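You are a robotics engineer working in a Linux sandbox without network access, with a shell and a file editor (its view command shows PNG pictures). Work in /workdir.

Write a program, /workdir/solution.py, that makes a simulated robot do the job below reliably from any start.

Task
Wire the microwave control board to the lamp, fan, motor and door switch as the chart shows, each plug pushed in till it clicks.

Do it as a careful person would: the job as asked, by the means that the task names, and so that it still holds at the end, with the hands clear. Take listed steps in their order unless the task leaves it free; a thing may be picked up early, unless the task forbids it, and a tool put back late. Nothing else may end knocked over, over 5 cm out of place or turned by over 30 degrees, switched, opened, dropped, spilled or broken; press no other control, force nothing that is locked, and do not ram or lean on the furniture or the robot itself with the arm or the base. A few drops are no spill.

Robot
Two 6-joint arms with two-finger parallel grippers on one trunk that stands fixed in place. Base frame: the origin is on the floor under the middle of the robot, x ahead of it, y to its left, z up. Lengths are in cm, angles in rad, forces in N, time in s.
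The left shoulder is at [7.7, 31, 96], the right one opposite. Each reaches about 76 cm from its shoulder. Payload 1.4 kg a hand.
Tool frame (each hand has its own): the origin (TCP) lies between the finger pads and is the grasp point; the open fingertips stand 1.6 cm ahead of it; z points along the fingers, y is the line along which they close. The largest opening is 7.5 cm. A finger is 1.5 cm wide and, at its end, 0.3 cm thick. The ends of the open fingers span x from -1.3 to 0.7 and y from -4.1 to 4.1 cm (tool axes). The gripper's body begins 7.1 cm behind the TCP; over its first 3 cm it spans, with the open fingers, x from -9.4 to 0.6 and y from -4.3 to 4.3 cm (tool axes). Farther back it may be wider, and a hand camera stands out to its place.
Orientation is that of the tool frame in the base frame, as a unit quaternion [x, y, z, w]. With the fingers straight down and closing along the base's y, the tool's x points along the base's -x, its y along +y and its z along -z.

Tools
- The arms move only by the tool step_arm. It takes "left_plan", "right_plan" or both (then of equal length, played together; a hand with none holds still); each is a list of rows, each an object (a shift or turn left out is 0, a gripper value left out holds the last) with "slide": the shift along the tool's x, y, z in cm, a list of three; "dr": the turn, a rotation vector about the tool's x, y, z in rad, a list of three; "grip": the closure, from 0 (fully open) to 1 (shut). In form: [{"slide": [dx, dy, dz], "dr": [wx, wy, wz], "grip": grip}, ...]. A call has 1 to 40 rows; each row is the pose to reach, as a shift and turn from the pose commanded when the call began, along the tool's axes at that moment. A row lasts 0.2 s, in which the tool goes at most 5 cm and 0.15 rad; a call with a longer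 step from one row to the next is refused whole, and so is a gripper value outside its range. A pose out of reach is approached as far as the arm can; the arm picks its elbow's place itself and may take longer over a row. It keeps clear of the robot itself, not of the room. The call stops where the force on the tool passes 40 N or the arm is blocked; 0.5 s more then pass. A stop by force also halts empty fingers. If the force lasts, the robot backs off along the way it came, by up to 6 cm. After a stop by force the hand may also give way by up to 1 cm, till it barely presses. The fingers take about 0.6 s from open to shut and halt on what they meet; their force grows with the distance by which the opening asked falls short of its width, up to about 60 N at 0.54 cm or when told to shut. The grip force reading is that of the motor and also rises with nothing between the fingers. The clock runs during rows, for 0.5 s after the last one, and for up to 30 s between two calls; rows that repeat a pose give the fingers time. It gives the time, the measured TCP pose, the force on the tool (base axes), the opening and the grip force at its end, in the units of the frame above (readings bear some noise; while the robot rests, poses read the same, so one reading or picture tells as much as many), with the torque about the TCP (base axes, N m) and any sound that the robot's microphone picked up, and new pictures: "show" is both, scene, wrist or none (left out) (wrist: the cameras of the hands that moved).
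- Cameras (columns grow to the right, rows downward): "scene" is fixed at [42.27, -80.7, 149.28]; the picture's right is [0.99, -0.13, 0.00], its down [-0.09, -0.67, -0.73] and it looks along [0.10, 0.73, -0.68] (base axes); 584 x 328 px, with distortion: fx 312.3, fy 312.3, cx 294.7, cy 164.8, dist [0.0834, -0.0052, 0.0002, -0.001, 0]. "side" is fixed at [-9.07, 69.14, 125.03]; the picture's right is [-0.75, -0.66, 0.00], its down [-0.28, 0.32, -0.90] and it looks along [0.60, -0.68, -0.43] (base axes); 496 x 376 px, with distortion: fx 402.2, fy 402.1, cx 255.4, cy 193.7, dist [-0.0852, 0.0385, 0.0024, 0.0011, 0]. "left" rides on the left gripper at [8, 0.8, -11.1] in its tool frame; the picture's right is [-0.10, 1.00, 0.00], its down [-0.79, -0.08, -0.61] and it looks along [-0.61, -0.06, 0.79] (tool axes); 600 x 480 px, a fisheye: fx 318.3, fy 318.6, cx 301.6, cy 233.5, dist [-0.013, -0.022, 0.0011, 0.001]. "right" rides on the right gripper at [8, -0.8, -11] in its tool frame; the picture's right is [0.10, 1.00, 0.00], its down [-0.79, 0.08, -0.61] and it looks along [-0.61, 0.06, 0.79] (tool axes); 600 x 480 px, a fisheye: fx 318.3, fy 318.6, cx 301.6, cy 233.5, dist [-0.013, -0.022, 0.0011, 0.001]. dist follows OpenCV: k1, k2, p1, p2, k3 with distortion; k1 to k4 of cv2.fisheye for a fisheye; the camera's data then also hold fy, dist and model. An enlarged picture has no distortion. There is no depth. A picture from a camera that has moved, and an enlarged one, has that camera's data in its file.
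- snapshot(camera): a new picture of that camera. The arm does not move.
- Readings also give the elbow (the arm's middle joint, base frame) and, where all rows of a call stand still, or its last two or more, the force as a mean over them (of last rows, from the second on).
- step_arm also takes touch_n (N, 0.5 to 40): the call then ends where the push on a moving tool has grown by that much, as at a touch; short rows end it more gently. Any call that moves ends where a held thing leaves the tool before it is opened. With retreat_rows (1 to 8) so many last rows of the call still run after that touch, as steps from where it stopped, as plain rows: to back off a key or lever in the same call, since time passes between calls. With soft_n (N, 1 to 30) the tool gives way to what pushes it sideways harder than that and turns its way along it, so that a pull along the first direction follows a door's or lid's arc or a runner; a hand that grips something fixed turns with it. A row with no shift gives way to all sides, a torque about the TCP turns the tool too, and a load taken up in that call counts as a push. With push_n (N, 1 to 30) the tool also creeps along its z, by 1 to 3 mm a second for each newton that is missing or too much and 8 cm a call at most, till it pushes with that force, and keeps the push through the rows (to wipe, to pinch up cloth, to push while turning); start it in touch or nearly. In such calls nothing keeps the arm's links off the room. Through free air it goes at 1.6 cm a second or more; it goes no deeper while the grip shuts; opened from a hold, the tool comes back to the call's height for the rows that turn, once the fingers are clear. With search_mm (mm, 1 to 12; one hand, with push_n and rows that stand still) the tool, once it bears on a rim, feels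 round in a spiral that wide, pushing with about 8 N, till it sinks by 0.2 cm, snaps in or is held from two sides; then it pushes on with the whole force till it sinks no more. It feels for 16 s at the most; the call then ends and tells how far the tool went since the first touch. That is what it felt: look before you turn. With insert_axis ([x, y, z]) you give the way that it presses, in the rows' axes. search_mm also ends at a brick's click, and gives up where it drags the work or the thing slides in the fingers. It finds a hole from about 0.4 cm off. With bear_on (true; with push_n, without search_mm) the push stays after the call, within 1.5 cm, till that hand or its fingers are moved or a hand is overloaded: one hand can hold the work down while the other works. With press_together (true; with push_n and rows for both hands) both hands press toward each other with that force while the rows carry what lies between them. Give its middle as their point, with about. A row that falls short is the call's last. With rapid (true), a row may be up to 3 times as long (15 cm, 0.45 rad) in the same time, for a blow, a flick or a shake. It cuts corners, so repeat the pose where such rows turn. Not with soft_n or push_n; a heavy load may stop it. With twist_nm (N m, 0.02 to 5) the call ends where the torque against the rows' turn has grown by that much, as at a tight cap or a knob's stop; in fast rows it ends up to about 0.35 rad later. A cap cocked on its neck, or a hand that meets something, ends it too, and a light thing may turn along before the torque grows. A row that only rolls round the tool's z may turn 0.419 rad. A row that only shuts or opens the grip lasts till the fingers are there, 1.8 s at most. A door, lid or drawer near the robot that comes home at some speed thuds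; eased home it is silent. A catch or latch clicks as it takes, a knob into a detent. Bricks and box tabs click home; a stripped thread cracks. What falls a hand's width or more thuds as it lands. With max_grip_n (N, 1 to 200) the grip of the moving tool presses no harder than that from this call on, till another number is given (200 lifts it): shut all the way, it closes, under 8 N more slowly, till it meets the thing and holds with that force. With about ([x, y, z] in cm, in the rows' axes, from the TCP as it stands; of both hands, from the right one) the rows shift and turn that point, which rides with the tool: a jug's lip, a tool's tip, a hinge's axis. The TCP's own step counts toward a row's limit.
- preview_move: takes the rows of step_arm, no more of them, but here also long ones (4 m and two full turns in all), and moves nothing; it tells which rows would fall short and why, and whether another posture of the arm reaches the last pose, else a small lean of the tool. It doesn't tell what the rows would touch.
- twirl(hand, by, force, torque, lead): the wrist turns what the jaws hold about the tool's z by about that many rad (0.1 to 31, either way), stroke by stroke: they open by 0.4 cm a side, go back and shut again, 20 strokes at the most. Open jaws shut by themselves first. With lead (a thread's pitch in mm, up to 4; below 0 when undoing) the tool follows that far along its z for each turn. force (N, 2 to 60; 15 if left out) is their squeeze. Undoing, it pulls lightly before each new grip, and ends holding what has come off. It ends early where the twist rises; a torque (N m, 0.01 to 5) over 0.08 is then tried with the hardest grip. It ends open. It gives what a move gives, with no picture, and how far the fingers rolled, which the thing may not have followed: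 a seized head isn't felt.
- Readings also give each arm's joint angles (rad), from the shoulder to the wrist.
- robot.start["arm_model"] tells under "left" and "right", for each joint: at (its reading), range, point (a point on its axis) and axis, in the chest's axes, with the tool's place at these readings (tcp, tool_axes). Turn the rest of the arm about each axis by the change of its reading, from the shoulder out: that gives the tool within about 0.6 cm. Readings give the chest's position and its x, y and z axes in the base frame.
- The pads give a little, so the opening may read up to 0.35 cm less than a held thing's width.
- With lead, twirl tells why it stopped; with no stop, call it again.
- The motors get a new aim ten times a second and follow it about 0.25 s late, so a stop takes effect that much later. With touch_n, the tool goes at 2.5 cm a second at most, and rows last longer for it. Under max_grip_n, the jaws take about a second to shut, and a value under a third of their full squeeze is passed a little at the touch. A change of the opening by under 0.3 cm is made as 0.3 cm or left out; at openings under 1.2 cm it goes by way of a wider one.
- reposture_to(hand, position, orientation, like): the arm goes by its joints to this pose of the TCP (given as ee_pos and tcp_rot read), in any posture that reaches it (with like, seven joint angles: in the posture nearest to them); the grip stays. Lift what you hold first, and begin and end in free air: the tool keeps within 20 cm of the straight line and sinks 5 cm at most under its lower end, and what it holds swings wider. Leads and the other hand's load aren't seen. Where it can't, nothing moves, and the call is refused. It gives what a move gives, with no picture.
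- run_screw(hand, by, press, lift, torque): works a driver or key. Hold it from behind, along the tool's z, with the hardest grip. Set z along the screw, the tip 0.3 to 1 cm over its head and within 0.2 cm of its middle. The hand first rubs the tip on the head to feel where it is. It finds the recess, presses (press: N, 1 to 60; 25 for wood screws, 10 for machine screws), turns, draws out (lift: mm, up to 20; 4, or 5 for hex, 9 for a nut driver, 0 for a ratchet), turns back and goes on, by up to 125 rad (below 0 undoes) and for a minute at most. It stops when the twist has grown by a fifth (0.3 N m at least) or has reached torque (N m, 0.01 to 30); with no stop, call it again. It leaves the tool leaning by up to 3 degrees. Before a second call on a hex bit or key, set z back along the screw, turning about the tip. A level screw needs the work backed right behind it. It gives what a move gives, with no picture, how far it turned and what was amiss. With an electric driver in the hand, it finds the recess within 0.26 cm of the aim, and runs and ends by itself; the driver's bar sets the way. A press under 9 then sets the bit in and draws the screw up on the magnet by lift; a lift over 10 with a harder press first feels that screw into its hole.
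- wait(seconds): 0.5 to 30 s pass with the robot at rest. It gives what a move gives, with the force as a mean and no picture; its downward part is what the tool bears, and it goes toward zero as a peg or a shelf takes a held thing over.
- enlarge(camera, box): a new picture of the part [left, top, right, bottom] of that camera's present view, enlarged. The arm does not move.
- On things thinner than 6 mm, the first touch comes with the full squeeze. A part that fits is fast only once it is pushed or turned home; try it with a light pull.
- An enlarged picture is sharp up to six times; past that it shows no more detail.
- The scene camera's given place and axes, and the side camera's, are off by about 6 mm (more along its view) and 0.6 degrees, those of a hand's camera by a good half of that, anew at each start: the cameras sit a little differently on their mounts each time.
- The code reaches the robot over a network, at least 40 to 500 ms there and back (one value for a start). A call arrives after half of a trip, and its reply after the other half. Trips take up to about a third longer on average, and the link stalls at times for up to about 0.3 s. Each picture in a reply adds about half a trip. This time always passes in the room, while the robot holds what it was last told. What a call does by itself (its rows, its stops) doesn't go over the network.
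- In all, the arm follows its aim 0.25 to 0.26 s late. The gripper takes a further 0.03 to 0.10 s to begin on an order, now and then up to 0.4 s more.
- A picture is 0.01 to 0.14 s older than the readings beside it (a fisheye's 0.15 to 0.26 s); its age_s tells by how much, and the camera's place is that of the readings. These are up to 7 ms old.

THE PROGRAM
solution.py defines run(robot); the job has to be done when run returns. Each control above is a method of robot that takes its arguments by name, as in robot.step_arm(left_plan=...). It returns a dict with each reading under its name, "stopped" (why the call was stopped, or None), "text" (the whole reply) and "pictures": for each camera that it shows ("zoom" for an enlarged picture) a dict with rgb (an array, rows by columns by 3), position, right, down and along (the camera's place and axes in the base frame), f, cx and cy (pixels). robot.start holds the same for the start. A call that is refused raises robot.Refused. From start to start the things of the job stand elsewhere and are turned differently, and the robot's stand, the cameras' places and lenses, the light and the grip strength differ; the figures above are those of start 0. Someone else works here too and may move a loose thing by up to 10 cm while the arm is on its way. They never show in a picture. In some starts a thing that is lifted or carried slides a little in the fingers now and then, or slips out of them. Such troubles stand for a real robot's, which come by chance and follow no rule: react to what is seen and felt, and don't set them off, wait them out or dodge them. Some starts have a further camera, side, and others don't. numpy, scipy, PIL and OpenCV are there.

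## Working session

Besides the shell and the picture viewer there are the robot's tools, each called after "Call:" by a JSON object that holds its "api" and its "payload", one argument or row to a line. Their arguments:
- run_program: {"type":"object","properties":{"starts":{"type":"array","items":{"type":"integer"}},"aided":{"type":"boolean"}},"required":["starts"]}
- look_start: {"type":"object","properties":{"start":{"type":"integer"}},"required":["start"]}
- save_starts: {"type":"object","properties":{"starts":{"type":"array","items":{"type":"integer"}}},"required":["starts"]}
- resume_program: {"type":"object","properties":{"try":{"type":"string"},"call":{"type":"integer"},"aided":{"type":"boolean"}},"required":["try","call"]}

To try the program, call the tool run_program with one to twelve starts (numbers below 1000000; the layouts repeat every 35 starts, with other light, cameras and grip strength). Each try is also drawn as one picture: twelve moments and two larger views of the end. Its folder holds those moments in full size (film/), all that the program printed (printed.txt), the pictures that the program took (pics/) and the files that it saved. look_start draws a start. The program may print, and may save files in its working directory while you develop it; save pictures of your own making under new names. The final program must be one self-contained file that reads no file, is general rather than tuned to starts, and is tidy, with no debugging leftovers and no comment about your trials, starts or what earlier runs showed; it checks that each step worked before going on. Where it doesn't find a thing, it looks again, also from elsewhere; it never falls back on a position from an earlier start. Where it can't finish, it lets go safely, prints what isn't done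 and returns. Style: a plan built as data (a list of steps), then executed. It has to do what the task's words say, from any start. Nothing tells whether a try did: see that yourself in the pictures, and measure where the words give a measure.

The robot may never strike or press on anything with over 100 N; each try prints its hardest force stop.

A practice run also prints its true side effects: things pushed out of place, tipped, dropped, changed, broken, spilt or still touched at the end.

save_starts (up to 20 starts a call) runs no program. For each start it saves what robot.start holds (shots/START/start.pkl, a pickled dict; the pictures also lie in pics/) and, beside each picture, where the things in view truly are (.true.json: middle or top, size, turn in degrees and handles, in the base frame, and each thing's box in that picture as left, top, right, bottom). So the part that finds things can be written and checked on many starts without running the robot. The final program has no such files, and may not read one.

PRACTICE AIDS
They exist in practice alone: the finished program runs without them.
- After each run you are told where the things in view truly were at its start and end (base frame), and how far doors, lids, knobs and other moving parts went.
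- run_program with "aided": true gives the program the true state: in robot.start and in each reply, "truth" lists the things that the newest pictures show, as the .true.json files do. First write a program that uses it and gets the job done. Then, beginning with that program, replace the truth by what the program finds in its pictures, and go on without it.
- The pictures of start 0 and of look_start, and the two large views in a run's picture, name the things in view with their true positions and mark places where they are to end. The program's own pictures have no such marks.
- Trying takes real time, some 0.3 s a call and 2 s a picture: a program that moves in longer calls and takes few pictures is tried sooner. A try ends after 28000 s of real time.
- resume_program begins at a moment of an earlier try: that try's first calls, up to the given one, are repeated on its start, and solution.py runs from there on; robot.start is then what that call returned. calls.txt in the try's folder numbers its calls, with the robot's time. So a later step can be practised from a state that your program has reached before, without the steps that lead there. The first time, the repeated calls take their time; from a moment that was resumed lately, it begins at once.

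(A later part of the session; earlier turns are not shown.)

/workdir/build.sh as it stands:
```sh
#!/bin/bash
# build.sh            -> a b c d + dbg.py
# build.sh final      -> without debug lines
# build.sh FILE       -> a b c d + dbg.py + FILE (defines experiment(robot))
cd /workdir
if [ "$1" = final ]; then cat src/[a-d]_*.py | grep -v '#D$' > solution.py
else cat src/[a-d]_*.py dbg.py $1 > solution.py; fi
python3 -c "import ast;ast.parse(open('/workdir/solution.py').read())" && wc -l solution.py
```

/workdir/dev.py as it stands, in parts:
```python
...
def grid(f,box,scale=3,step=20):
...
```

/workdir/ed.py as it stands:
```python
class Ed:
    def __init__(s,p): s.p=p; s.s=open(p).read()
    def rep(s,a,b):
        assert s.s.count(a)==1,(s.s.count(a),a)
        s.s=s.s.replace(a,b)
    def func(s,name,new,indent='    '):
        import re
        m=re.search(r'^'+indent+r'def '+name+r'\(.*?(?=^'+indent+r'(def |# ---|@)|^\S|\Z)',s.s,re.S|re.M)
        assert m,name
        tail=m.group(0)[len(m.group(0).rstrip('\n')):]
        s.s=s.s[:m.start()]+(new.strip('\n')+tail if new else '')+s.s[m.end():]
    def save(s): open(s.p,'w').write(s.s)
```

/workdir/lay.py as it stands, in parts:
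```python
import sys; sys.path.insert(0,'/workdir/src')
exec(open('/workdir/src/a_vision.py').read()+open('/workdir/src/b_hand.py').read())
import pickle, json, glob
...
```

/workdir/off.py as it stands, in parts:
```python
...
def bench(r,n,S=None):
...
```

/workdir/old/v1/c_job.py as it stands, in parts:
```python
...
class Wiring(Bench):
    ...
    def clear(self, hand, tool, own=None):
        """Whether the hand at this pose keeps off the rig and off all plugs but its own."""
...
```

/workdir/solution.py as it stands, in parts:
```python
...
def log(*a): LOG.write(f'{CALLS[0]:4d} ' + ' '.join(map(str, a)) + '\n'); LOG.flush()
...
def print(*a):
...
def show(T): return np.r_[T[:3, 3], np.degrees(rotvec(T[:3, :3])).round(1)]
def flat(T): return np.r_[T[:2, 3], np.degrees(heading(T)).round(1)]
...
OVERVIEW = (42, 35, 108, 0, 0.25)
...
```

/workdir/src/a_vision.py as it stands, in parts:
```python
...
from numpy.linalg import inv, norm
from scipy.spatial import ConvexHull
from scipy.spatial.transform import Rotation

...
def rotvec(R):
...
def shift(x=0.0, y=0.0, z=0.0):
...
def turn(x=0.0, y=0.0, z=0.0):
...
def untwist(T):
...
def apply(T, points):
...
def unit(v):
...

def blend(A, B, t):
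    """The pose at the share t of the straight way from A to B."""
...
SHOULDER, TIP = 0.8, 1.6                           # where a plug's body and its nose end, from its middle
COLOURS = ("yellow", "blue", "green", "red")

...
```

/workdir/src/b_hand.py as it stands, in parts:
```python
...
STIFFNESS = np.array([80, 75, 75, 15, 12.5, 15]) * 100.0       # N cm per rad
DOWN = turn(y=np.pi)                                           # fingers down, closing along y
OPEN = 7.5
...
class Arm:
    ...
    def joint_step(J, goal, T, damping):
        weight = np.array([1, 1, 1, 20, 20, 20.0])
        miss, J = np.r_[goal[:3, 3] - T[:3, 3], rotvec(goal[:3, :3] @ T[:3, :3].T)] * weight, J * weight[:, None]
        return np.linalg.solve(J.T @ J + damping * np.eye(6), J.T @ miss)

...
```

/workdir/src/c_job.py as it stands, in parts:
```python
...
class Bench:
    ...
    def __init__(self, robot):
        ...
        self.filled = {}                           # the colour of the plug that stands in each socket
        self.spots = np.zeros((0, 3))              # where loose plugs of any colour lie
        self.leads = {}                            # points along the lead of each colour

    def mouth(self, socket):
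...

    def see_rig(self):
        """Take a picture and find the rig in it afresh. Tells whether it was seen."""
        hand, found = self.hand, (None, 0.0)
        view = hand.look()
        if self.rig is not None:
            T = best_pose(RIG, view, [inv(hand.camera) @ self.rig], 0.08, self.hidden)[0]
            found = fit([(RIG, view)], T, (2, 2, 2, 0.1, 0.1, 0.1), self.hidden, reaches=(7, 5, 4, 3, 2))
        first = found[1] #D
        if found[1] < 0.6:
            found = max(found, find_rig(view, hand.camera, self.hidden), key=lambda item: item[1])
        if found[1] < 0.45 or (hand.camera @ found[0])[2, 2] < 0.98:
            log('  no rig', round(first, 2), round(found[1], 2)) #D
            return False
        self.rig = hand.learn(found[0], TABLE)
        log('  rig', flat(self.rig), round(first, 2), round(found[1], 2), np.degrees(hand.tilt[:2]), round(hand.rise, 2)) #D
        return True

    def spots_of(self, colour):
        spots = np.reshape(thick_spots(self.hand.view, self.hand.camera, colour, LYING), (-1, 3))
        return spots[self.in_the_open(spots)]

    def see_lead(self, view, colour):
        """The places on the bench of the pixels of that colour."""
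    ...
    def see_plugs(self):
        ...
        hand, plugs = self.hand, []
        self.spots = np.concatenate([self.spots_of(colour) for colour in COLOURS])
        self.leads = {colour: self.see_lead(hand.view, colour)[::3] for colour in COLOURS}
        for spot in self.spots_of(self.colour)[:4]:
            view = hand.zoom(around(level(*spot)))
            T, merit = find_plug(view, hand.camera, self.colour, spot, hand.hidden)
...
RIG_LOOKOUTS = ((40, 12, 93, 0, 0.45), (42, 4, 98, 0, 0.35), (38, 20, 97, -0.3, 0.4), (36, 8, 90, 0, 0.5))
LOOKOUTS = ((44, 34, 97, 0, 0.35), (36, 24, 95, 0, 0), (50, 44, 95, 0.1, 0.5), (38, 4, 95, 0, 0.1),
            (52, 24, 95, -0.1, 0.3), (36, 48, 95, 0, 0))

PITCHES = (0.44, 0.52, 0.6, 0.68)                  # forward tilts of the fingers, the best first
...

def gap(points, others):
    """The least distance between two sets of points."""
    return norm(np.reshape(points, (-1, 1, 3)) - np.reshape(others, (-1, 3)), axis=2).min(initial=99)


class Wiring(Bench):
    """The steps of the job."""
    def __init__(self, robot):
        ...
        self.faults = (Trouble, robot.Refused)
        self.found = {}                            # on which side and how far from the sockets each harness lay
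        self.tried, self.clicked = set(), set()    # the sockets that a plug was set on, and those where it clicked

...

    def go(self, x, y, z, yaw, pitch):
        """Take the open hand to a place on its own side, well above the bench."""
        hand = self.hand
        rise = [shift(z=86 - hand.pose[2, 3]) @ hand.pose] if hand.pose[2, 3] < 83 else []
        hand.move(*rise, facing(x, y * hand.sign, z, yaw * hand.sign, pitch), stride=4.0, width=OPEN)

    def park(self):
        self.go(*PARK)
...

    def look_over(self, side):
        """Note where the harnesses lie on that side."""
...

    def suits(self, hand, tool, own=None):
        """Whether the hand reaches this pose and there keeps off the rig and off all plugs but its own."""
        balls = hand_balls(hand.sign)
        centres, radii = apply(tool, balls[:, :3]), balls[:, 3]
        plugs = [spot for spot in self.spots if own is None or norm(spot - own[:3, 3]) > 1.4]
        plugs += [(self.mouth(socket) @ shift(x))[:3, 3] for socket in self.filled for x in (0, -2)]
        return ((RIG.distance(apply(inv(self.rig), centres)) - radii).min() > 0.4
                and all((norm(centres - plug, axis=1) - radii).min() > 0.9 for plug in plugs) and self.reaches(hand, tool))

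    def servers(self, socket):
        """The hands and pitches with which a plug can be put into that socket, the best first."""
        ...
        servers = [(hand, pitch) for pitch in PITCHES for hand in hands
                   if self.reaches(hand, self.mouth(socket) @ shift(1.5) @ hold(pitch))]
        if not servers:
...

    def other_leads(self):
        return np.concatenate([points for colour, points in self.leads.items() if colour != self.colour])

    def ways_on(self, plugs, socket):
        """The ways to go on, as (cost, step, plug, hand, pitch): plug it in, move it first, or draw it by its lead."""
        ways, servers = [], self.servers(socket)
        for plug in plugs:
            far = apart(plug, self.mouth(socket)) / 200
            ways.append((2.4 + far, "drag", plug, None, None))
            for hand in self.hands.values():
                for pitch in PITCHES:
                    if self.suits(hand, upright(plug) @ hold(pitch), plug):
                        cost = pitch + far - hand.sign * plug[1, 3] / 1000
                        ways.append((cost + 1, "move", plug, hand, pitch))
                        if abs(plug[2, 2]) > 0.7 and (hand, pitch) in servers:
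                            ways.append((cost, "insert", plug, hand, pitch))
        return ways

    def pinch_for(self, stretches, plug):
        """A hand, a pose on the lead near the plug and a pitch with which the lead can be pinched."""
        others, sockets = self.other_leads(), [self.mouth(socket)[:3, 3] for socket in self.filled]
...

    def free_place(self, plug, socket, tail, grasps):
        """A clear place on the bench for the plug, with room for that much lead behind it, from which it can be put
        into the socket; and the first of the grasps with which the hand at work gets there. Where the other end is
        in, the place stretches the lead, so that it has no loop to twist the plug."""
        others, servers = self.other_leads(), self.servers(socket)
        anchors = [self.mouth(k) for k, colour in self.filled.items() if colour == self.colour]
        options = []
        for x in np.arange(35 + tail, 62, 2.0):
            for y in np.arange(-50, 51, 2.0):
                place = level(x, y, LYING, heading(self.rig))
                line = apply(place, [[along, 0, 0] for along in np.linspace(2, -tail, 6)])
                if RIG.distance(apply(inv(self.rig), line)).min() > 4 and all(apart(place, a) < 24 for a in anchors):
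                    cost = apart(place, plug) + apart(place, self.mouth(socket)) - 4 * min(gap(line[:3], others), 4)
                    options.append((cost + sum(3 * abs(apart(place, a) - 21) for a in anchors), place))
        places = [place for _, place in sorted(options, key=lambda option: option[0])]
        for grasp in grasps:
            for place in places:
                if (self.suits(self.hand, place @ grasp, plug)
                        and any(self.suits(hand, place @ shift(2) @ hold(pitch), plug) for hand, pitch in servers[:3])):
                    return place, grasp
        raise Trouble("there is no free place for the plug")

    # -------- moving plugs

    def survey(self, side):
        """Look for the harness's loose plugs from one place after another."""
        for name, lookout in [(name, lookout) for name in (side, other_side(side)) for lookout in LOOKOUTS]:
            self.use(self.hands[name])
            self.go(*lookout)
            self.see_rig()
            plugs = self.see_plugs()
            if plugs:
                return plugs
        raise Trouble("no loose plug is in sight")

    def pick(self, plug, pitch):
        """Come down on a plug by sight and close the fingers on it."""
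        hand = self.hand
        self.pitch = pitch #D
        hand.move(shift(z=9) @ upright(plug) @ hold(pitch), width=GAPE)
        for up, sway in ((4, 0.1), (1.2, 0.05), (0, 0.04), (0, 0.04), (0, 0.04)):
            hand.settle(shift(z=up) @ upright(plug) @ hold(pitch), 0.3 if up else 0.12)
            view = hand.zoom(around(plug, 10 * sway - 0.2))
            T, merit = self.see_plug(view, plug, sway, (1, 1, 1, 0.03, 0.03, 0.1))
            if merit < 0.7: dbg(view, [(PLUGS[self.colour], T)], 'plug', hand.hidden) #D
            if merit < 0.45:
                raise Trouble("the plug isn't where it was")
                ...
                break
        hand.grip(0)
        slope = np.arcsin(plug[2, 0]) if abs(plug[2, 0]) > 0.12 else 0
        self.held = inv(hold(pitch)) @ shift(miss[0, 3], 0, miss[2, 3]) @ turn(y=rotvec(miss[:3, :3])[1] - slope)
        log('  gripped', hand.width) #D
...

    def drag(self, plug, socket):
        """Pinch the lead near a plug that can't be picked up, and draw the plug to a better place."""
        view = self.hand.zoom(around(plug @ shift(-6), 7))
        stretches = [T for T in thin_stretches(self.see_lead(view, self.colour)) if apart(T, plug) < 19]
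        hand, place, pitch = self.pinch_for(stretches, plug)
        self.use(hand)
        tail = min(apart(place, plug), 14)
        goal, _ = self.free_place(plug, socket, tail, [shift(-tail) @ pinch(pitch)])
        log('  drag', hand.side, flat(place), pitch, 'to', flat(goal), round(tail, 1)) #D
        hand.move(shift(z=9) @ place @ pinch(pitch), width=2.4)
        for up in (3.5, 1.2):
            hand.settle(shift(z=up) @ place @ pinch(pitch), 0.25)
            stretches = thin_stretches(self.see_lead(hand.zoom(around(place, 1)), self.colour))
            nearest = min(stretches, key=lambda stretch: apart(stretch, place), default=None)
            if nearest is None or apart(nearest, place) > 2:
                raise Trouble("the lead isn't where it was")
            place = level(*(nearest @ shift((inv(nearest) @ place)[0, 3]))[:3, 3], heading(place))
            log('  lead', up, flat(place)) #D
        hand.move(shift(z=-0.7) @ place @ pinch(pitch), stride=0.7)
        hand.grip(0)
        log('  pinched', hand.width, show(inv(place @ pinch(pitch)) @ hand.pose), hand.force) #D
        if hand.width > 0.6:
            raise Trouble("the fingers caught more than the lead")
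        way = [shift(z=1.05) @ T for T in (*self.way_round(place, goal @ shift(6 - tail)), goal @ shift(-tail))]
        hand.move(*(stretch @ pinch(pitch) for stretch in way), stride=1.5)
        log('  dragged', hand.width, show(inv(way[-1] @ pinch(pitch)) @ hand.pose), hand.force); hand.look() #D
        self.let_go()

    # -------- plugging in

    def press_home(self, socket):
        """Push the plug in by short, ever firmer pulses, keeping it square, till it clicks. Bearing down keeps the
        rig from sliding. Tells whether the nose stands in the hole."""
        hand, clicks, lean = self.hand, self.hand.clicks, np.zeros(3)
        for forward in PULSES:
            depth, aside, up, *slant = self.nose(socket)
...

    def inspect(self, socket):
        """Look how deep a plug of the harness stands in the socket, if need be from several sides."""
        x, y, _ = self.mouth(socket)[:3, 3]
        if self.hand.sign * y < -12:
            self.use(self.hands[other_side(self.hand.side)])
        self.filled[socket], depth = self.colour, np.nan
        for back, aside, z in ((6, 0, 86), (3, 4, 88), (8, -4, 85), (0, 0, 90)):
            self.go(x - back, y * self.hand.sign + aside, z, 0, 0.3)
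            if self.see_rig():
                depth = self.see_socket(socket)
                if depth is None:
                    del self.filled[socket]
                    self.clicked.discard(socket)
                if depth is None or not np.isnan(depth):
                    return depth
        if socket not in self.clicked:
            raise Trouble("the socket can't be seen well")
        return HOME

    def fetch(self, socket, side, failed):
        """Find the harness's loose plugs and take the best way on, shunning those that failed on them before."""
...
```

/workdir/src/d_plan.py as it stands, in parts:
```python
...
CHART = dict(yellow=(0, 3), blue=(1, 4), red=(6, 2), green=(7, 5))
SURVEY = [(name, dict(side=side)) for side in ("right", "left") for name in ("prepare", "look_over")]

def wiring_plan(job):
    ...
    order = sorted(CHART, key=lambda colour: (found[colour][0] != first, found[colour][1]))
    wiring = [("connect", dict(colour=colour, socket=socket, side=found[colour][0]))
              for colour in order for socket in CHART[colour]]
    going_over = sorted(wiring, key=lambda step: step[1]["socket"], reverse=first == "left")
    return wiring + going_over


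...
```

View /workdir/m.png

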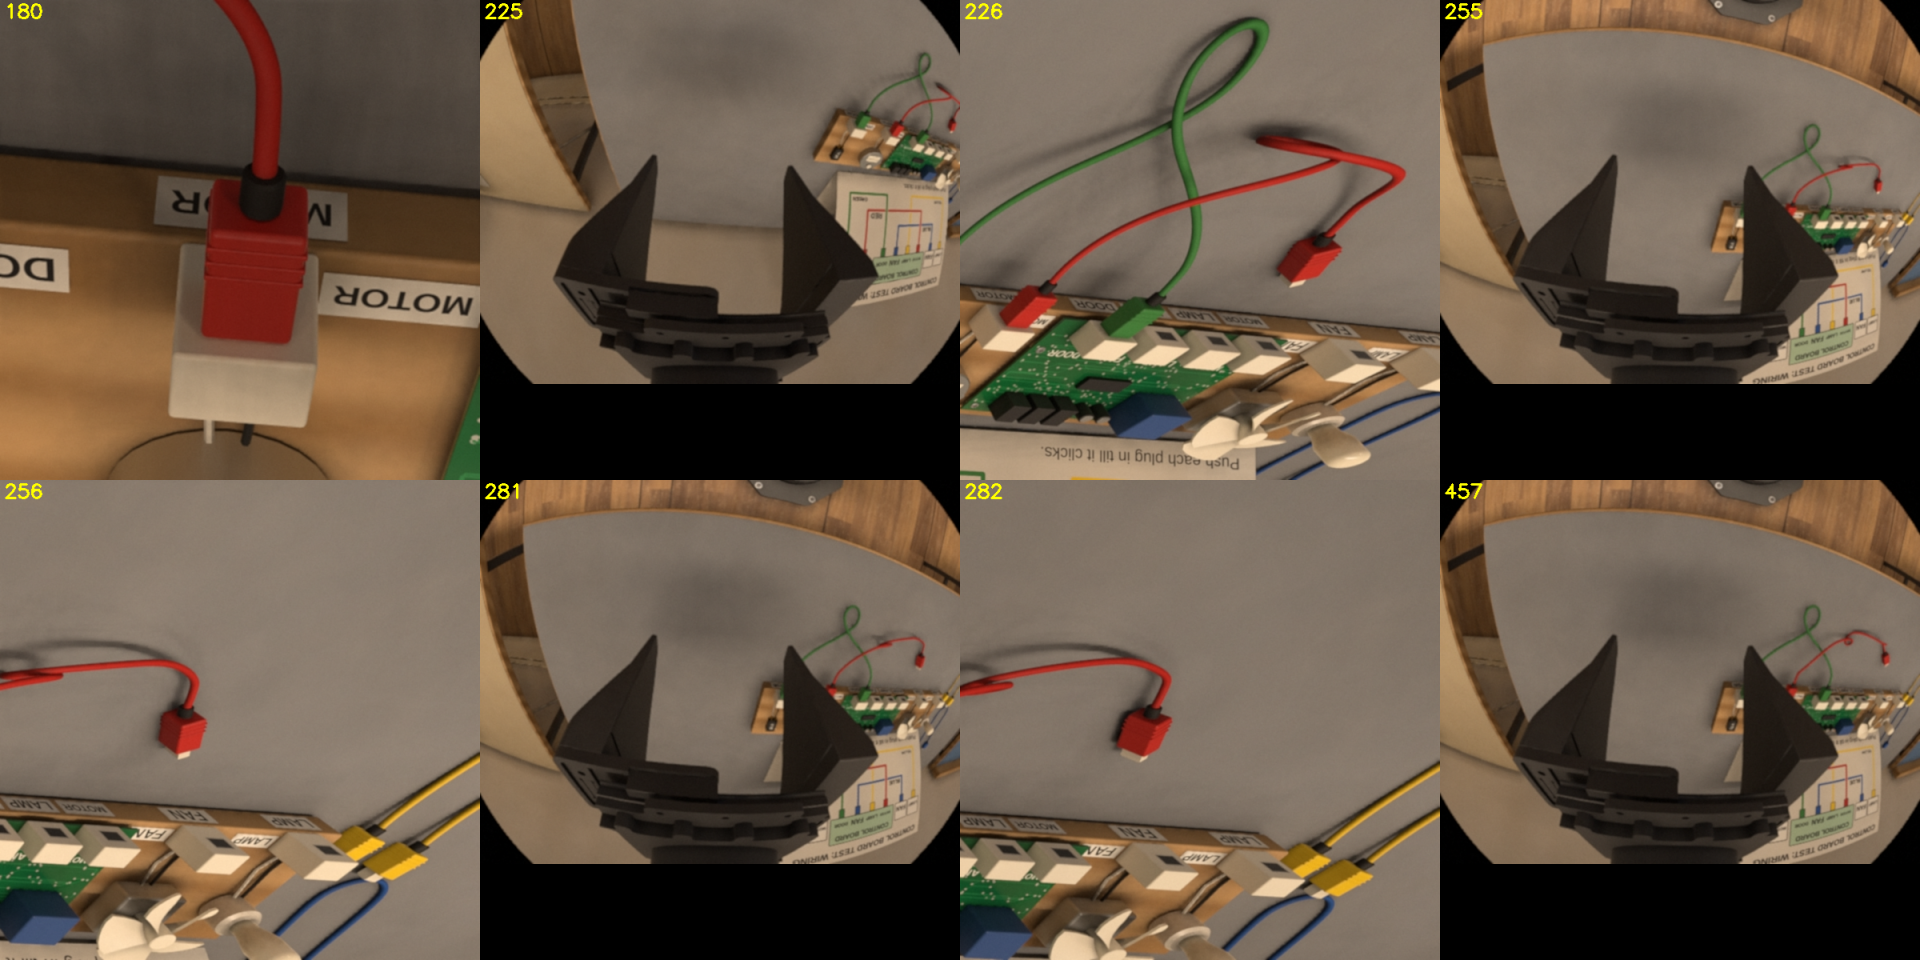

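```bash
cd /workdir && cat > edit1.py <<'EOF'
from ed import Ed
e=Ed('src/a_vision.py')
e.rep("from scipy.spatial import ConvexHull\n","from scipy.sparse.csgraph import dijkstra, minimum_spanning_tree\nfrom scipy.spatial import ConvexHull\nfrom scipy.spatial.distance import cdist\n")
e.rep('''def blend(A, B, t):''','''def gap(points, others):
    """The least distance between two sets of points."""
    return cdist(np.reshape(points, (-1, 3)), np.reshape(others, (-1, 3))).min(initial=99)


def blend(A, B, t):''')
e.rep('''COLOURS = (''','''LEAD = 37.0                                        # length of a harness between the middles of its plugs
COLOURS = (''')
e.func('thin_stretches','''
def thinned(points, cell):
    """The mean of the points in each cell of a grid."""
    group = np.unique(np.round(points / cell), axis=0, return_inverse=True)[1].ravel()
    return np.array([np.bincount(group, points[:, k]) for k in range(3)]).T / np.bincount(group)[:, None]


def trace(points, starts):
    """How far along a lead each of its points lies from the nearest start; inf where it is cut off from them."""
    if not len(points) or not len(starts):
        return np.full(len(points), np.inf)
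    tree = minimum_spanning_tree(cdist(points, points)).toarray()
    return dijkstra(np.where(tree < 2.5, tree, 0), directed=False, indices=cdist(starts, points).argmin(axis=1), min_only=True)


def passes_under(points, others):
    """How often a lead is cut off from view by another."""
    tree = minimum_spanning_tree(cdist(points, points)).tocoo()
    return sum(0.33 < length < 1.2 and gap((points[i] + points[j]) / 2, others) < 0.2
               for i, j, length in zip(tree.row, tree.col, tree.data))


def thin_stretches(places):
    """From the places of a lead's pixels, level poses along its straight stretches, about a centimetre apart."""
    places, stretches = thinned(places, 0.08), []
    for seed in thinned(places, 1.0):
        near = places[norm(places - seed, axis=1) < 1.5]
        if len(near) > 12:
            sizes, axes = np.linalg.eigh(np.cov(near.T))
            if sizes[2] > 0.65 ** 2 and sizes[1] < 0.27 ** 2:
                stretches.append(level(*near.mean(axis=0), np.arctan2(axes[1, 2], axes[0, 2])))
    return stretches
''',indent='')
e.save()

e=Ed('src/b_hand.py')
e.func('solve','''
    def solve(self, T, q=None, margin=0.03, bend=0.55):
        """The joint angles that come nearest to a tool pose, that far inside the joints' ranges and with the elbow
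        that much bent, and by how much they miss it."""
        goal = self.corrected(T, -1)
        if q is None:
            azimuth = np.arctan2(T[1, 3] - self.points[0, 1], T[0, 3] - self.points[0, 0])
            roll = (azimuth - np.arctan2(-T[0, 1], T[1, 1]) + np.pi) % (2 * np.pi) - np.pi
            q = np.array([azimuth, 0.7, 1.3, 0.8, np.pi / 2, roll])
        low, high = self.limits[:, 0] + margin, self.limits[:, 1] - margin
        low[2] = bend
        for _ in range(20):
            q = np.clip(q, low, high)
            now, J = self.forward(q)
            step = self.joint_step(J, goal, now, 0.2)
            step = self.joint_step(J * ~((q <= low) & (step < 0) | (q >= high) & (step > 0)), goal, now, 0.2)
            if np.abs(step).max() < 1e-5:
                break
            q = q + step * min(1.0, 0.4 / np.abs(step).max())
        return np.clip(q, low, high), norm(untwist(inv(now) @ goal) * WEIGHTS)
''')
e.func('nearest','''
    def reaches(self, T):
        """Whether the arm takes that pose with ease."""
        return norm(T[:3, 3] - self.points[0]) < 76 and self.solve(T, margin=0.1, bend=0.85)[1] < 0.05

    def nearest(self, T, q):
        """The joint angles for a pose, or for one close to it where it is just out of reach."""
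        q, miss = self.solve(T, q)
        if miss > 8:
            raise Trouble(f"the {self.side} arm can't reach there")
        return q
''')
e.rep('''        weight = np.array([1, 1, 1, 20, 20, 20.0])
        miss, J = np.r_[goal[:3, 3] - T[:3, 3], rotvec(goal[:3, :3] @ T[:3, :3].T)] * weight, J * weight[:, None]
''','''        miss, J = np.r_[goal[:3, 3] - T[:3, 3], rotvec(goal[:3, :3] @ T[:3, :3].T)] * WEIGHTS, J * WEIGHTS[:, None]
''')
e.rep('''DOWN = turn''','''WEIGHTS = np.array([1, 1, 1, 20, 20, 20.0])                    # how a miss in turn counts against one in place
DOWN = turn''')
e.func('move','''
    def move(self, *goals, stride=3.0, width=None, free=False):
        """Go straight through the goals. A move through free air also shows where the motors' aims truly stand."""
        way = self.route(goals, stride)
        if self.follow(way, width)["stopped"]:
            raise Trouble(f"the {self.side} arm was stopped: {self.reply['stopped']}")
        if free and (np.abs(self.q - way[-1]) > 1.5 * SLACK).any(): log('  resync', (1000 * (self.q - way[-1])).round()) #D
        if free:
            self.aim = self.aim + np.where(np.abs(self.q - way[-1]) > 1.5 * SLACK, self.q - way[-1], 0)
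''')
e.save()
EOF
python3 edit1.py
cat > src/c_job.py.new <<'EOF'
EOF
rm src/c_job.py.new
cat > edit2.py <<'EOF'
from ed import Ed
e=Ed('src/c_job.py')
# ---- looking
e.rep('''        self.spots = np.zeros((0, 3))              # where loose plugs of any colour lie
        self.leads = {}                            # points along the lead of each colour
''','''        self.spots, self.leads = {}, {}            # by colour: where loose plugs lie, and points along the lead
''')
e.func('see_rig','''
    def see_rig(self):
        """Take a picture and find the rig in it afresh. Tells whether it was seen."""
        hand, T, merit = self.hand, None, 0.0
        view = hand.look()
        if self.rig is not None:
            T = best_pose(RIG, view, [inv(hand.camera) @ self.rig], 0.08, self.hidden)[0]
            T, merit = fit([(RIG, view)], T, (2, 2, 2, 0.1, 0.1, 0.1), self.hidden, reaches=(7, 5, 4, 3, 2))
        first = merit #D
        if merit < 0.6:
            T, merit = max((T, merit), find_rig(view, hand.camera, self.hidden), key=lambda item: item[1])
        unmoved = merit and self.rig is not None and norm(untwist(inv(self.rig) @ hand.camera @ T) * WEIGHTS) < 3
        if merit < (0.33 if unmoved else 0.45) or (hand.camera @ T)[2, 2] < 0.98:
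            log('  no rig', round(first, 2), round(merit, 2)) #D
            return False
        self.rig = hand.learn(T, TABLE)
        log('  rig', flat(self.rig), round(first, 2), round(merit, 2), np.degrees(hand.tilt[:2]), round(hand.rise, 2)) #D
        return True
''')
e.func('spots_of','''
    def places_of(self, view, colour):
        """Where on the bench the pixels of that colour lie."""
        v, u = np.nonzero(view.mask(colour))
        return on_plane(self.hand.camera, view.ray(np.c_[u, v][::1 + len(u) // 8000]), TABLE + 0.2)
''')
e.func('see_lead','''
    def see_bench(self):
        """Take a picture and find the rig, the loose plugs and the leads in it."""
        self.see_rig()
        for colour in COLOURS:
            spots = np.reshape(thick_spots(self.hand.view, self.hand.camera, colour, LYING), (-1, 3))
            places = thinned(self.places_of(self.hand.view, colour), 0.5)
            self.spots[colour], self.leads[colour] = spots[self.in_the_open(spots)], places[self.in_the_open(places)]

    def loose_lead(self, colour):
        """The points of a harness that are seen to hang together with its loose plugs."""
        return self.leads[colour][trace(self.leads[colour], self.spots[colour][:2]) < LEAD]

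    def pinned(self, colour):
        """Whether a loose harness is seen to run under the rig."""
        back, lead = inv(self.hand.camera), self.loose_lead(colour)
        return any(RIG.covers(back @ self.rig, apply(back, lead + 0.7 * step)).any() for step in np.r_[np.eye(3)[:2], -np.eye(3)[:2]])

    def uppermost(self):
        """Of two loose harnesses that cross, the upper one; of two that touch, the one whose lead lies at the
        other's plug. None if all lie apart."""
        leads = {colour: self.loose_lead(colour) for colour in COLOURS}
        for a, b in combinations(COLOURS, 2):
            at_plug = {a: gap(leads[a], self.spots[b][:2]), b: gap(leads[b], self.spots[a][:2])}
            if gap(leads[a], leads[b]) < 0.8 or min(at_plug.values()) < 2.2:
                view = self.hand.zoom(leads[a][cdist(leads[a], leads[b]).min(axis=1) < 3.5])
                fine = {colour: thinned(self.places_of(view, colour), 0.12) for colour in (a, b)}
                under = {a: passes_under(fine[a], fine[b]), b: passes_under(fine[b], fine[a])}
                log('  entangled', under, at_plug) #D
                return min((a, b), key=lambda colour: (under[colour], at_plug[colour]))
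        return None

    def stretches_from(self, ends):
        """Poses along the harness's lead that head for the nearest of these ends, with how far along the lead each
        lies from it and how much room the other leads and the rest of this one leave there."""
        lead, stretches = self.leads[self.colour], []
        along = trace(lead, ends)
        for T in thin_stretches(self.places_of(self.hand.view, self.colour)):
            if gap(T[:3, 3], lead[along < LEAD]) < 0.5:
                behind, here, ahead = along[cdist(apply(T, np.outer((-1, 0, 1), (1, 0, 0))), lead).argmin(axis=1)]
                room = gap(T[:3, 3], np.r_[self.other_leads(), lead[np.abs(along - here) > 4]])
                stretches.append((T @ turn(z=np.pi * (ahead > behind)), here, room))
        return stretches

    def other_leads(self):
        return np.concatenate([points for colour, points in self.leads.items() if colour != self.colour])

    def crowded(self, plug):
        """Whether a lead lies where the fingers would close on this plug."""
        back, points = inv(self.hand.camera), np.concatenate(list(self.leads.values()))
        x, y, _ = apply(inv(upright(plug)), points[~PLUG_HULL.covers(back @ plug, apply(back, points))]).T
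        return ((np.abs(x + 0.7) < 1.3) & (np.abs(np.abs(y) - 1.5) < 0.5)).sum() > 2
''')
e.rep('''        self.spots = np.concatenate([self.spots_of(colour) for colour in COLOURS])
        self.leads = {colour: self.see_lead(hand.view, colour)[::3] for colour in COLOURS}
        for spot in self.spots_of(self.colour)[:4]:
''','''        for spot in self.spots[self.colour][:4]:
''')
e.rep('''def gap(points, others):
    """The least distance between two sets of points."""
    return norm(np.reshape(points, (-1, 1, 3)) - np.reshape(others, (-1, 3)), axis=2).min(initial=99)


''','')
# ---- handling
e.rep('''LOOKOUTS = ((44, 34, 97, 0, 0.35), (36, 24, 95, 0, 0), (50, 44, 95, 0.1, 0.5), (38, 4, 95, 0, 0.1),
            (52, 24, 95, -0.1, 0.3), (36, 48, 95, 0, 0))
''','''OVERVIEW = (42, 34, 102, 0, 0.22)
LOOKOUTS = ((44, 34, 97, 0, 0.35), (36, 24, 95, 0, 0), (50, 44, 95, 0.1, 0.5), (38, 4, 95, 0, 0.1),
            (52, 24, 95, -0.1, 0.3), (36, 48, 95, 0, 0))
''')
e.rep('''        self.found = {}                            # on which side and how far from the sockets each harness lay
''','''        self.found = {}                            # on which side each harness lay, and how hard it is to get at
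        self.laid = []                             # where the plug in work was put down so far
''')
e.func('go','''
    def go(self, x, y, z, yaw, pitch):
        """Take the open hand to a place on its own side, well above the bench."""
        hand = self.hand
        rise = [shift(z=86 - hand.pose[2, 3]) @ hand.pose] if hand.pose[2, 3] < 83 else []
        hand.move(*rise, facing(x, y * hand.sign, z, yaw * hand.sign, pitch), stride=4.0, width=OPEN, free=True)
''')
e.func('look_over','''
    def overlook(self, side):
        self.use(self.hands[side])
        if self.rig is None:
            self.seek_rig()
        self.go(*OVERVIEW)
        self.see_bench()

    def separate(self, side):
        """Lift the harnesses on that side apart where they cross or touch, and note where they lie."""
        for tries in range(4):
            self.overlook(side)
            for colour in COLOURS:
                spots = apply(inv(self.rig), self.spots[colour][:2])
                if len(spots) and (spots[0, 1] * self.hand.sign > 0 or colour not in self.found):
                    x, y, _ = spots.mean(axis=0)
                    self.found[colour] = ("left" if y > 0 else "right", np.hypot(x - FACE, abs(y) - 24) + 50 * self.pinned(colour))
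            log('  found', self.found) #D
            self.colour = self.uppermost()
            if self.colour is None or tries == 3:
                return
            self.attempt(self.hoist)

    def free(self, colour, side):
        """Draw a harness out from under the rig, if it lies there."""
        self.colour = colour
        for _ in range(3):
            self.overlook(side)
            if not self.pinned(colour):
                return
            self.attempt(self.hoist)
''')
e.func('reaches','')
e.func('suits','''
    def suits(self, hand, tool, own=None):
        """Whether the hand reaches this pose and there keeps off the rig and off all plugs but its own."""
        balls = hand_balls(hand.sign)
        centres, radii = apply(tool, balls[:, :3]), balls[:, 3]
        plugs = [spot for spots in self.spots.values() for spot in spots if own is None or norm(spot - own[:3, 3]) > 1.4]
        plugs += [(self.mouth(socket) @ shift(x))[:3, 3] for socket in self.filled for x in (0, -2)]
        return ((RIG.distance(apply(inv(self.rig), centres)) - radii).min() > 0.4
                and all((norm(centres - plug, axis=1) - radii).min() > 0.9 for plug in plugs) and hand.reaches(tool))
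''')
e.rep('''                   if self.reaches(hand, self.mouth(socket) @ shift(1.5) @ hold(pitch))]''','''                   if hand.reaches(self.mouth(socket) @ shift(1) @ hold(pitch))]''')
e.s=e.s.replace('''    def other_leads(self):
        return np.concatenate([points for colour, points in self.leads.items() if colour != self.colour])

    def ways_on''','''    def ways_on''')
e.func('ways_on','''
    def ways_on(self, plugs, socket):
        """The ways to go on, as (cost, step, plug, hand, pitch): plug it in, move it first, or draw it by its lead."""
        ways, servers = [], self.servers(socket)
        for plug in plugs:
            far, crowded = apart(plug, self.mouth(socket)) / 200, self.crowded(plug)
            if crowded: log('  crowded', flat(plug)) #D
            ways.append((2.4 + far, "drag", plug, None, None))
            for hand in self.hands.values():
                for pitch in PITCHES:
                    if self.suits(hand, upright(plug) @ hold(pitch), plug):
                        cost = pitch + far + 2.1 * crowded - hand.sign * plug[1, 3] / 1000
                        ways.append((cost + 1, "move", plug, hand, pitch))
                        if abs(plug[2, 2]) > 0.7 and (hand, pitch) in servers:
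                            ways.append((cost, "insert", plug, hand, pitch))
        return ways
''')
e.func('pinch_for','''
    def pinch_for(self, ends, wanted):
        """Choose where to pinch the lead, about that far along it from its ends. Gives the hand, the stretch, the
        tool's pose in the frame of the stretch and how far along the stretch lies."""
        sockets = [self.mouth(socket)[:3, 3] for socket in self.filled]
        options = [(abs(along - wanted) + 8 * abs(yaw) + 3 * back + 8 * pitch - 4 * min(room, 2.2) - min(gap(stretch[:3, 3], sockets), 12),
                    stretch, turn(z=yaw + np.pi * back) @ pinch(pitch), along)
                   for stretch, along, room in self.stretches_from(ends) if 3.5 < along < wanted + 9
                   for yaw in (0, -0.3, 0.3, -0.6, 0.6) for back in (0, 1) for pitch in (0.15, 0.3, *PITCHES)]
        for _, stretch, grasp, along in sorted(options, key=lambda option: option[0]):
            hand = self.hands["left" if stretch[1, 3] > 0 else "right"]
            if self.suits(hand, stretch @ grasp):
                return hand, stretch, grasp, along
        raise Trouble("the lead is out of reach")
''')
e.func('free_place','''
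    def free_place(self, plug, socket, tail, grasps):
        """A clear place on the bench for the plug, with room for that much lead behind it, from which it can be put
        into the socket; and the first of the grasps with which the hand at work gets there. A place where it lay
        before is shunned, since the lead may tip it over there again."""
        others, servers = self.other_leads(), self.servers(socket)
        anchors = [self.mouth(k) for k, colour in self.filled.items() if colour == self.colour]
        options = []
        for x, y, yaw in product(np.arange(36, 62, 2.0), np.arange(-50, 51, 2.0), (0, -0.7, 0.7, -1.4, 1.4)):
            place = level(x, y, LYING, heading(self.rig) + yaw)
            line = apply(place, np.outer(np.linspace(2, -tail, 6), (1, 0, 0)))
            if line[-1, 0] > 34 and all(apart(place, a) < 24 for a in anchors) and RIG.distance(apply(inv(self.rig), line)).min() > 4:
                again = sum(max(0, 8 - apart(place, old) - 6 * abs(heading(place) - heading(old))) for old in self.laid)
                options.append((1.3 * apart(place, plug) + apart(place, self.mouth(socket)) + 12 * abs(yaw) + 4 * again
                                - 5 * min(gap(line[:3], others), 4), place))
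        places = [place for _, place in sorted(options, key=lambda option: option[0])]
        for grasp in grasps:
            for place in places:
                if (self.suits(self.hand, place @ grasp, plug)
                        and any(self.suits(hand, place @ shift(2) @ hold(pitch), plug) for hand, pitch in servers[:3])):
                    self.laid.append(place)
                    return place, grasp
        raise Trouble("there is no free place for the plug")

    def clear_place(self, stretch, grasp, span):
        """Where to put a pinched stretch down so that the harness, trailing that far behind it, lies clear of the
        rig and of the other leads; and the direction in which it trails."""
        others, plugs, options = self.other_leads(), self.spots[self.colour][:2].mean(axis=0), []
        for x, y in product(np.arange(35, 64, 2.0), np.arange(-60, 61, 2.0)):
            place = level(x, y, stretch[2, 3], heading(stretch))
            behind = (plugs - place[:3, 3]) * (1, 1, 0)
            if norm(behind) > span - 1:
                line = place[:3, 3] + np.outer(np.linspace(0, span + 1, 12), unit(behind))
                way = np.linspace(place[:3, 3], plugs, 20)
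                room = min(gap(line, others), RIG.distance(apply(inv(self.rig), way)).min() + 1, 6)
                options.append((apart(place, stretch) + 8 * np.arctan2(behind[1], behind[0]) ** 2 - 7 * room, place, unit(behind)))
        for _, place, behind in sorted(options, key=lambda option: option[0]):
            if self.suits(self.hand, place @ grasp):
                return place, behind
        raise Trouble("there is no free place for the harness")
''')
e.func('survey','''
    def survey(self, side):
        """Look for the harness's loose plugs from one place after another, first where one was last put down.
        If none is found, end where most of its lead shows."""
        tour, seen = [(name, lookout) for name in (side, other_side(side)) for lookout in LOOKOUTS], []
        if self.laid:
            x, y, _ = self.laid[-1][:3, 3]
            tour.insert(0, (self.hand.side, (min(x - 6, 46), max(y * self.hand.sign, 2), 93, 0, 0.15)))
        for name, lookout in tour:
            self.use(self.hands[name])
            self.go(*lookout)
            self.see_bench()
            plugs = self.see_plugs()
            if plugs:
                return plugs
            seen.append(len(self.leads[self.colour]))
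        name, lookout = tour[np.argmax(seen)]
        self.use(self.hands[name])
        self.go(*lookout)
        self.see_bench()
        return []
''')
e.rep('''        hand.move(shift(z=9) @ upright(plug) @ hold(pitch), width=GAPE)
''','''        hand.move(shift(z=9) @ upright(plug) @ hold(pitch), width=GAPE, free=True)
''')
e.rep('''            view = hand.zoom(around(plug, 10 * sway - 0.2))
            T, merit = self.see_plug(view, plug, sway, (1, 1, 1, 0.03, 0.03, 0.1))
''','''            view = hand.zoom(around(plug, 0.2 + 0.4 * up))
            T, merit = self.see_plug(view, plug, sway, (1, 1, 1, 0.03, 0.03, 0.1))
            for spot in thick_spots(view, hand.camera, self.colour, plug[2, 3]) if merit < 0.6 else ():
                if norm(spot - plug[:3, 3]) < 3.5:
                    found = find_plug(view, hand.camera, self.colour, spot, hand.hidden, heading(plug) + np.array([-0.2, 0, 0.2]))
                    T, merit = max((T, merit), found, key=lambda item: item[1])
''')
e.rep('''                break
        hand.grip(0)
        slope''','''                break
        if norm(miss[:3, 3]) > 0.7:
            raise Trouble("the hand doesn't get down to the plug")
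        hand.grip(0)
        slope''')
e.func('lay','''
    def lay(self, socket):
        """Put the held plug down at a better place. One that lay on its side is tipped over as well."""
        hand = self.hand
        rolls = np.roll([0.96, -0.96], len(self.laid) // 2) if hand.width < FLAT else [0]
        grasps = [shift(z=0.1 + 0.55 * abs(roll)) @ turn(x=roll) @ inv(self.held) for roll in rolls]
        place, grasp = self.free_place(upright(hand.pose @ self.held), socket, 3, grasps)
        log('  lay', flat(place), show(grasp @ self.held)) #D
        self.carry(place)
        hand.move(shift(z=2.5) @ place @ grasp)
        hand.settle(place @ grasp, 0.25)
        self.let_go()

    def pinch_lead(self, stretch, grasp):
        """Come down on a stretch of the lead by sight and close the fingers on it. Gives where it was."""
        hand = self.hand
        hand.move(shift(z=9) @ stretch @ grasp, width=2.4, free=True)
        for up in (3.5, 1.2):
            hand.settle(shift(z=up) @ stretch @ grasp, 0.25)
            seen = [T for T in thin_stretches(self.places_of(hand.zoom(around(stretch, 1)), self.colour))
                    if apart(T, stretch) < 2.5 and abs(T[:3, 0] @ stretch[:3, 0]) > 0.7]
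            if not seen:
                raise Trouble("the lead isn't where it was")
            nearest = min(seen, key=lambda T: apart(T, stretch))
            stretch = level(*(nearest @ shift((inv(nearest) @ stretch)[0, 3]))[:3, 3], heading(stretch))
            log('  lead', up, flat(stretch)) #D
        hand.move(shift(z=-0.7) @ stretch @ grasp, stride=0.7)
        hand.grip(0)
        log('  pinched', hand.width, show(inv(stretch @ grasp) @ hand.pose)[:3], hand.force); hand.look() #D
        if hand.width > 0.6:
            raise Trouble("the fingers caught more than the lead")
        return stretch
''')
e.func('drag','''
    def drag(self, plug, socket):
        """Pinch the lead near a plug that can't be picked up, and draw the plug to a better place."""
        hand, stretch, grasp, along = self.pinch_for([plug[:3, 3]], 6)
        self.use(hand)
        goal, _ = self.free_place(plug, socket, along, [shift(-along) @ grasp])
        log('  drag', hand.side, flat(stretch), show(grasp @ inv(pinch(0)))[3:], 'to', flat(goal), round(along, 1)) #D
        stretch = self.pinch_lead(stretch, grasp)
        way = [shift(z=2.2) @ T for T in self.way_round(stretch, goal @ shift(4 - along))] + [goal @ shift(-along, 0, 0.4)]
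        hand.move(*(T @ grasp for T in way), stride=1.5)
        log('  dragged', hand.width, show(inv(way[-1] @ grasp) @ hand.pose)[:3], hand.force); hand.look() #D
        self.let_go()

    def hoist(self):
        """Pinch the lead far from its plugs, lift it till it hangs free and lay it down where it is clear."""
        plugs = self.spots[self.colour][:2]
        hand, stretch, grasp, along = self.pinch_for(plugs, LEAD / 2)
        self.use(hand)
        goal, behind = self.clear_place(stretch, grasp, max(along, LEAD - along) - 1.3)
        log('  hoist', self.colour, flat(stretch), show(grasp @ inv(pinch(0)))[3:], 'to', flat(goal), round(along, 1)) #D
        stretch = self.pinch_lead(stretch, grasp)
        inward = 4 * unit((plugs.mean(axis=0) - stretch[:3, 3]) * (1, 1, 0))
        hand.move(shift(z=5) @ stretch @ grasp, stride=1.5)
        for height in range(11, 24, 3):
            top = shift(*inward + (0, 0, height)) @ stretch @ grasp
            hand.move(top, stride=1.5)
            log('  hoisted', height, top[:3, 3] - hand.pose[:3, 3], hand.force) #D
            if top[2, 3] - hand.pose[2, 3] < 0.8:
                break
        hand.look() #D
        way = [shift(*back * behind + (0, 0, up)) @ goal for back, up in ((7, 11), (2.5, 5.5), (0, 0.6))]
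        hand.move(*(T @ grasp for T in way), stride=1.5)
        log('  landed', hand.width, show(inv(way[-1] @ grasp) @ hand.pose)[:3], hand.force); hand.look() #D
        self.let_go()
''')
e.func('inspect','''
    def inspect(self, socket):
        """Look how deep a plug of the harness stands in the socket, if need be from several sides."""
        x, y, _ = self.mouth(socket)[:3, 3]
        if not self.hand.reaches(facing(x - 6, y, 86, 0, 0.3)):
            self.use(self.servers(socket)[0][0])
        self.filled[socket], depth = self.colour, np.nan
        for back, aside, z in ((6, 0, 86), (3, 4, 88), (8, -4, 85), (0, 0, 90)):
            self.go(x - back, y * self.hand.sign + aside, z, 0, 0.3)
            if self.see_rig():
                depth = self.see_socket(socket)
                if depth is None:
                    del self.filled[socket]
                    self.clicked.discard(socket)
                if depth is None or not np.isnan(depth):
                    return depth
        if socket not in self.clicked:
            raise Trouble("the socket can't be seen well")
        return HOME
''')
e.func('fetch','''
    def stray_end(self):
        """Where the lead is last seen on its way to a plug that isn't on the open bench."""
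        lead = self.leads[self.colour]
        anchors = [self.mouth(k)[:3, 3] for k, colour in self.filled.items() if colour == self.colour]
        along = trace(lead, anchors or lead[np.argsort(lead[:, 0])[:1]])
        if (along < LEAD).sum() < 10:
            raise Trouble("the harness is not in sight")
        return level(*lead[np.where(along < LEAD, along, 0).argmax()])

    def fetch(self, socket, side, failed):
        """Find the harness's loose plugs and take the best way on, shunning those that failed on them before."""
        def cost(way):
            alike = [old for old in failed if old[1] == way[1] and apart(old[2], way[2]) < 1.5]
            return way[0] + sum(0.45 + 0.2 * (old[3:] == way[3:]) for old in alike)

        plugs = self.survey(side)
        if not plugs:
            return self.drag(self.stray_end(), socket)
        way = min(self.ways_on(plugs, socket), key=cost)
        _, step, plug, hand, pitch = way
        log(' take', step, hand and hand.side, flat(plug), show(inv(upright(plug)) @ plug)[3:5], pitch) #D
        failed.append(way)
        if step == "drag":
            return self.drag(plug, socket)
        self.use(hand)
        self.pick(plug, pitch)
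        if step == "insert" and hand.width > FLAT:
            return self.insert(socket, pitch)
        self.lay(socket)
''')
e.func('recover','''
    def put_back(self, socket):
        """Draw a plug that is still held in the air back from the rig and lay it on the bench."""
        hand = self.hand
        if self.held is not None and hand.width > 0.9 and (hand.pose @ self.held)[2, 3] > LYING + 1:
            hand.move(hand.pose @ self.held @ shift(-4) @ inv(self.held), stride=1.5)
            self.lay(socket)

    def drop_off(self):
        """Lower what the hand still holds to the bench, open the fingers and raise them."""
        hand = self.hand
        if hand.width < 1.75 and hand.pose[2, 3] > TABLE + 4 and RIG.distance(apply(inv(self.rig), hand.pose[:3, 3:].T)) > 3:
            hand.move(shift(z=TABLE + 2.5 - hand.pose[2, 3]) @ hand.pose, stride=1.5)
        if hand.pose[2, 3] < 84 or hand.width < 2:
            self.let_go()

    def attempt(self, step, *arguments, socket=None):
        """Run a step and give its result. If it fails, say so and leave the hand empty and free."""
        try:
            return step(*arguments)
        except self.faults as fault:
            print(f"{self.colour} harness: {fault}")
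        for remedy in (lambda: self.put_back(socket), self.drop_off):
            try:
                remedy()
            except self.faults as fault:
                print("while letting go:", fault)
        self.held = None
''')
e.func('connect','''
    def advance(self, socket, side, failed):
        """Do the next thing that the socket needs. Tells whether its plug was seen to be home."""
        depth = self.inspect(socket) if socket in self.tried else None
        if depth is None:
            self.tried.discard(socket)
            self.fetch(socket, side, failed)
        elif depth < HOME - (0.3 if socket in self.clicked else 0.1):
            self.push_again(socket, depth)
        else:
            return True
        return False

    def connect(self, colour, socket, side):
        """See to it that a plug of that colour is home in that socket."""
        self.colour, self.laid, failed = colour, [], []
        if not any(self.attempt(self.advance, socket, side, failed, socket=socket) for _ in range(16)):
            raise Trouble(f"the {colour} plug is not home in socket {socket + 1} from the left")
''')
e.save()
e=Ed('src/a_vision.py'); e.rep("import re\n","import re\nfrom itertools import combinations, product\n"); e.save()
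e=Ed('src/d_plan.py')
e.rep('("prepare", "look_over")','("prepare", "separate")')
e.rep('''    wiring = [("connect", dict(colour=colour, socket=socket, side=found[colour][0]))
              for colour in order for socket in CHART[colour]]
    going_over = sorted(wiring, key=lambda step: step[1]["socket"], reverse=first == "left")
    return wiring + going_over
''','''    steps = []
    for colour in order:
        harness = dict(colour=colour, side=found[colour][0])
        steps += [("free", harness), *(("connect", dict(harness, socket=socket)) for socket in CHART[colour])]
    connections = [step for step in steps if step[0] == "connect"]
    return steps + sorted(connections, key=lambda step: step[1]["socket"], reverse=first == "left")
''')
e.save()
EOF
python3 edit2.py && ./build.sh && python3 -m pyflakes solution.py 2>/dev/null | head; grep -n "self.reaches\|spots_of\|see_lead(" src/*.py
```

```text
1513 solution.py
```

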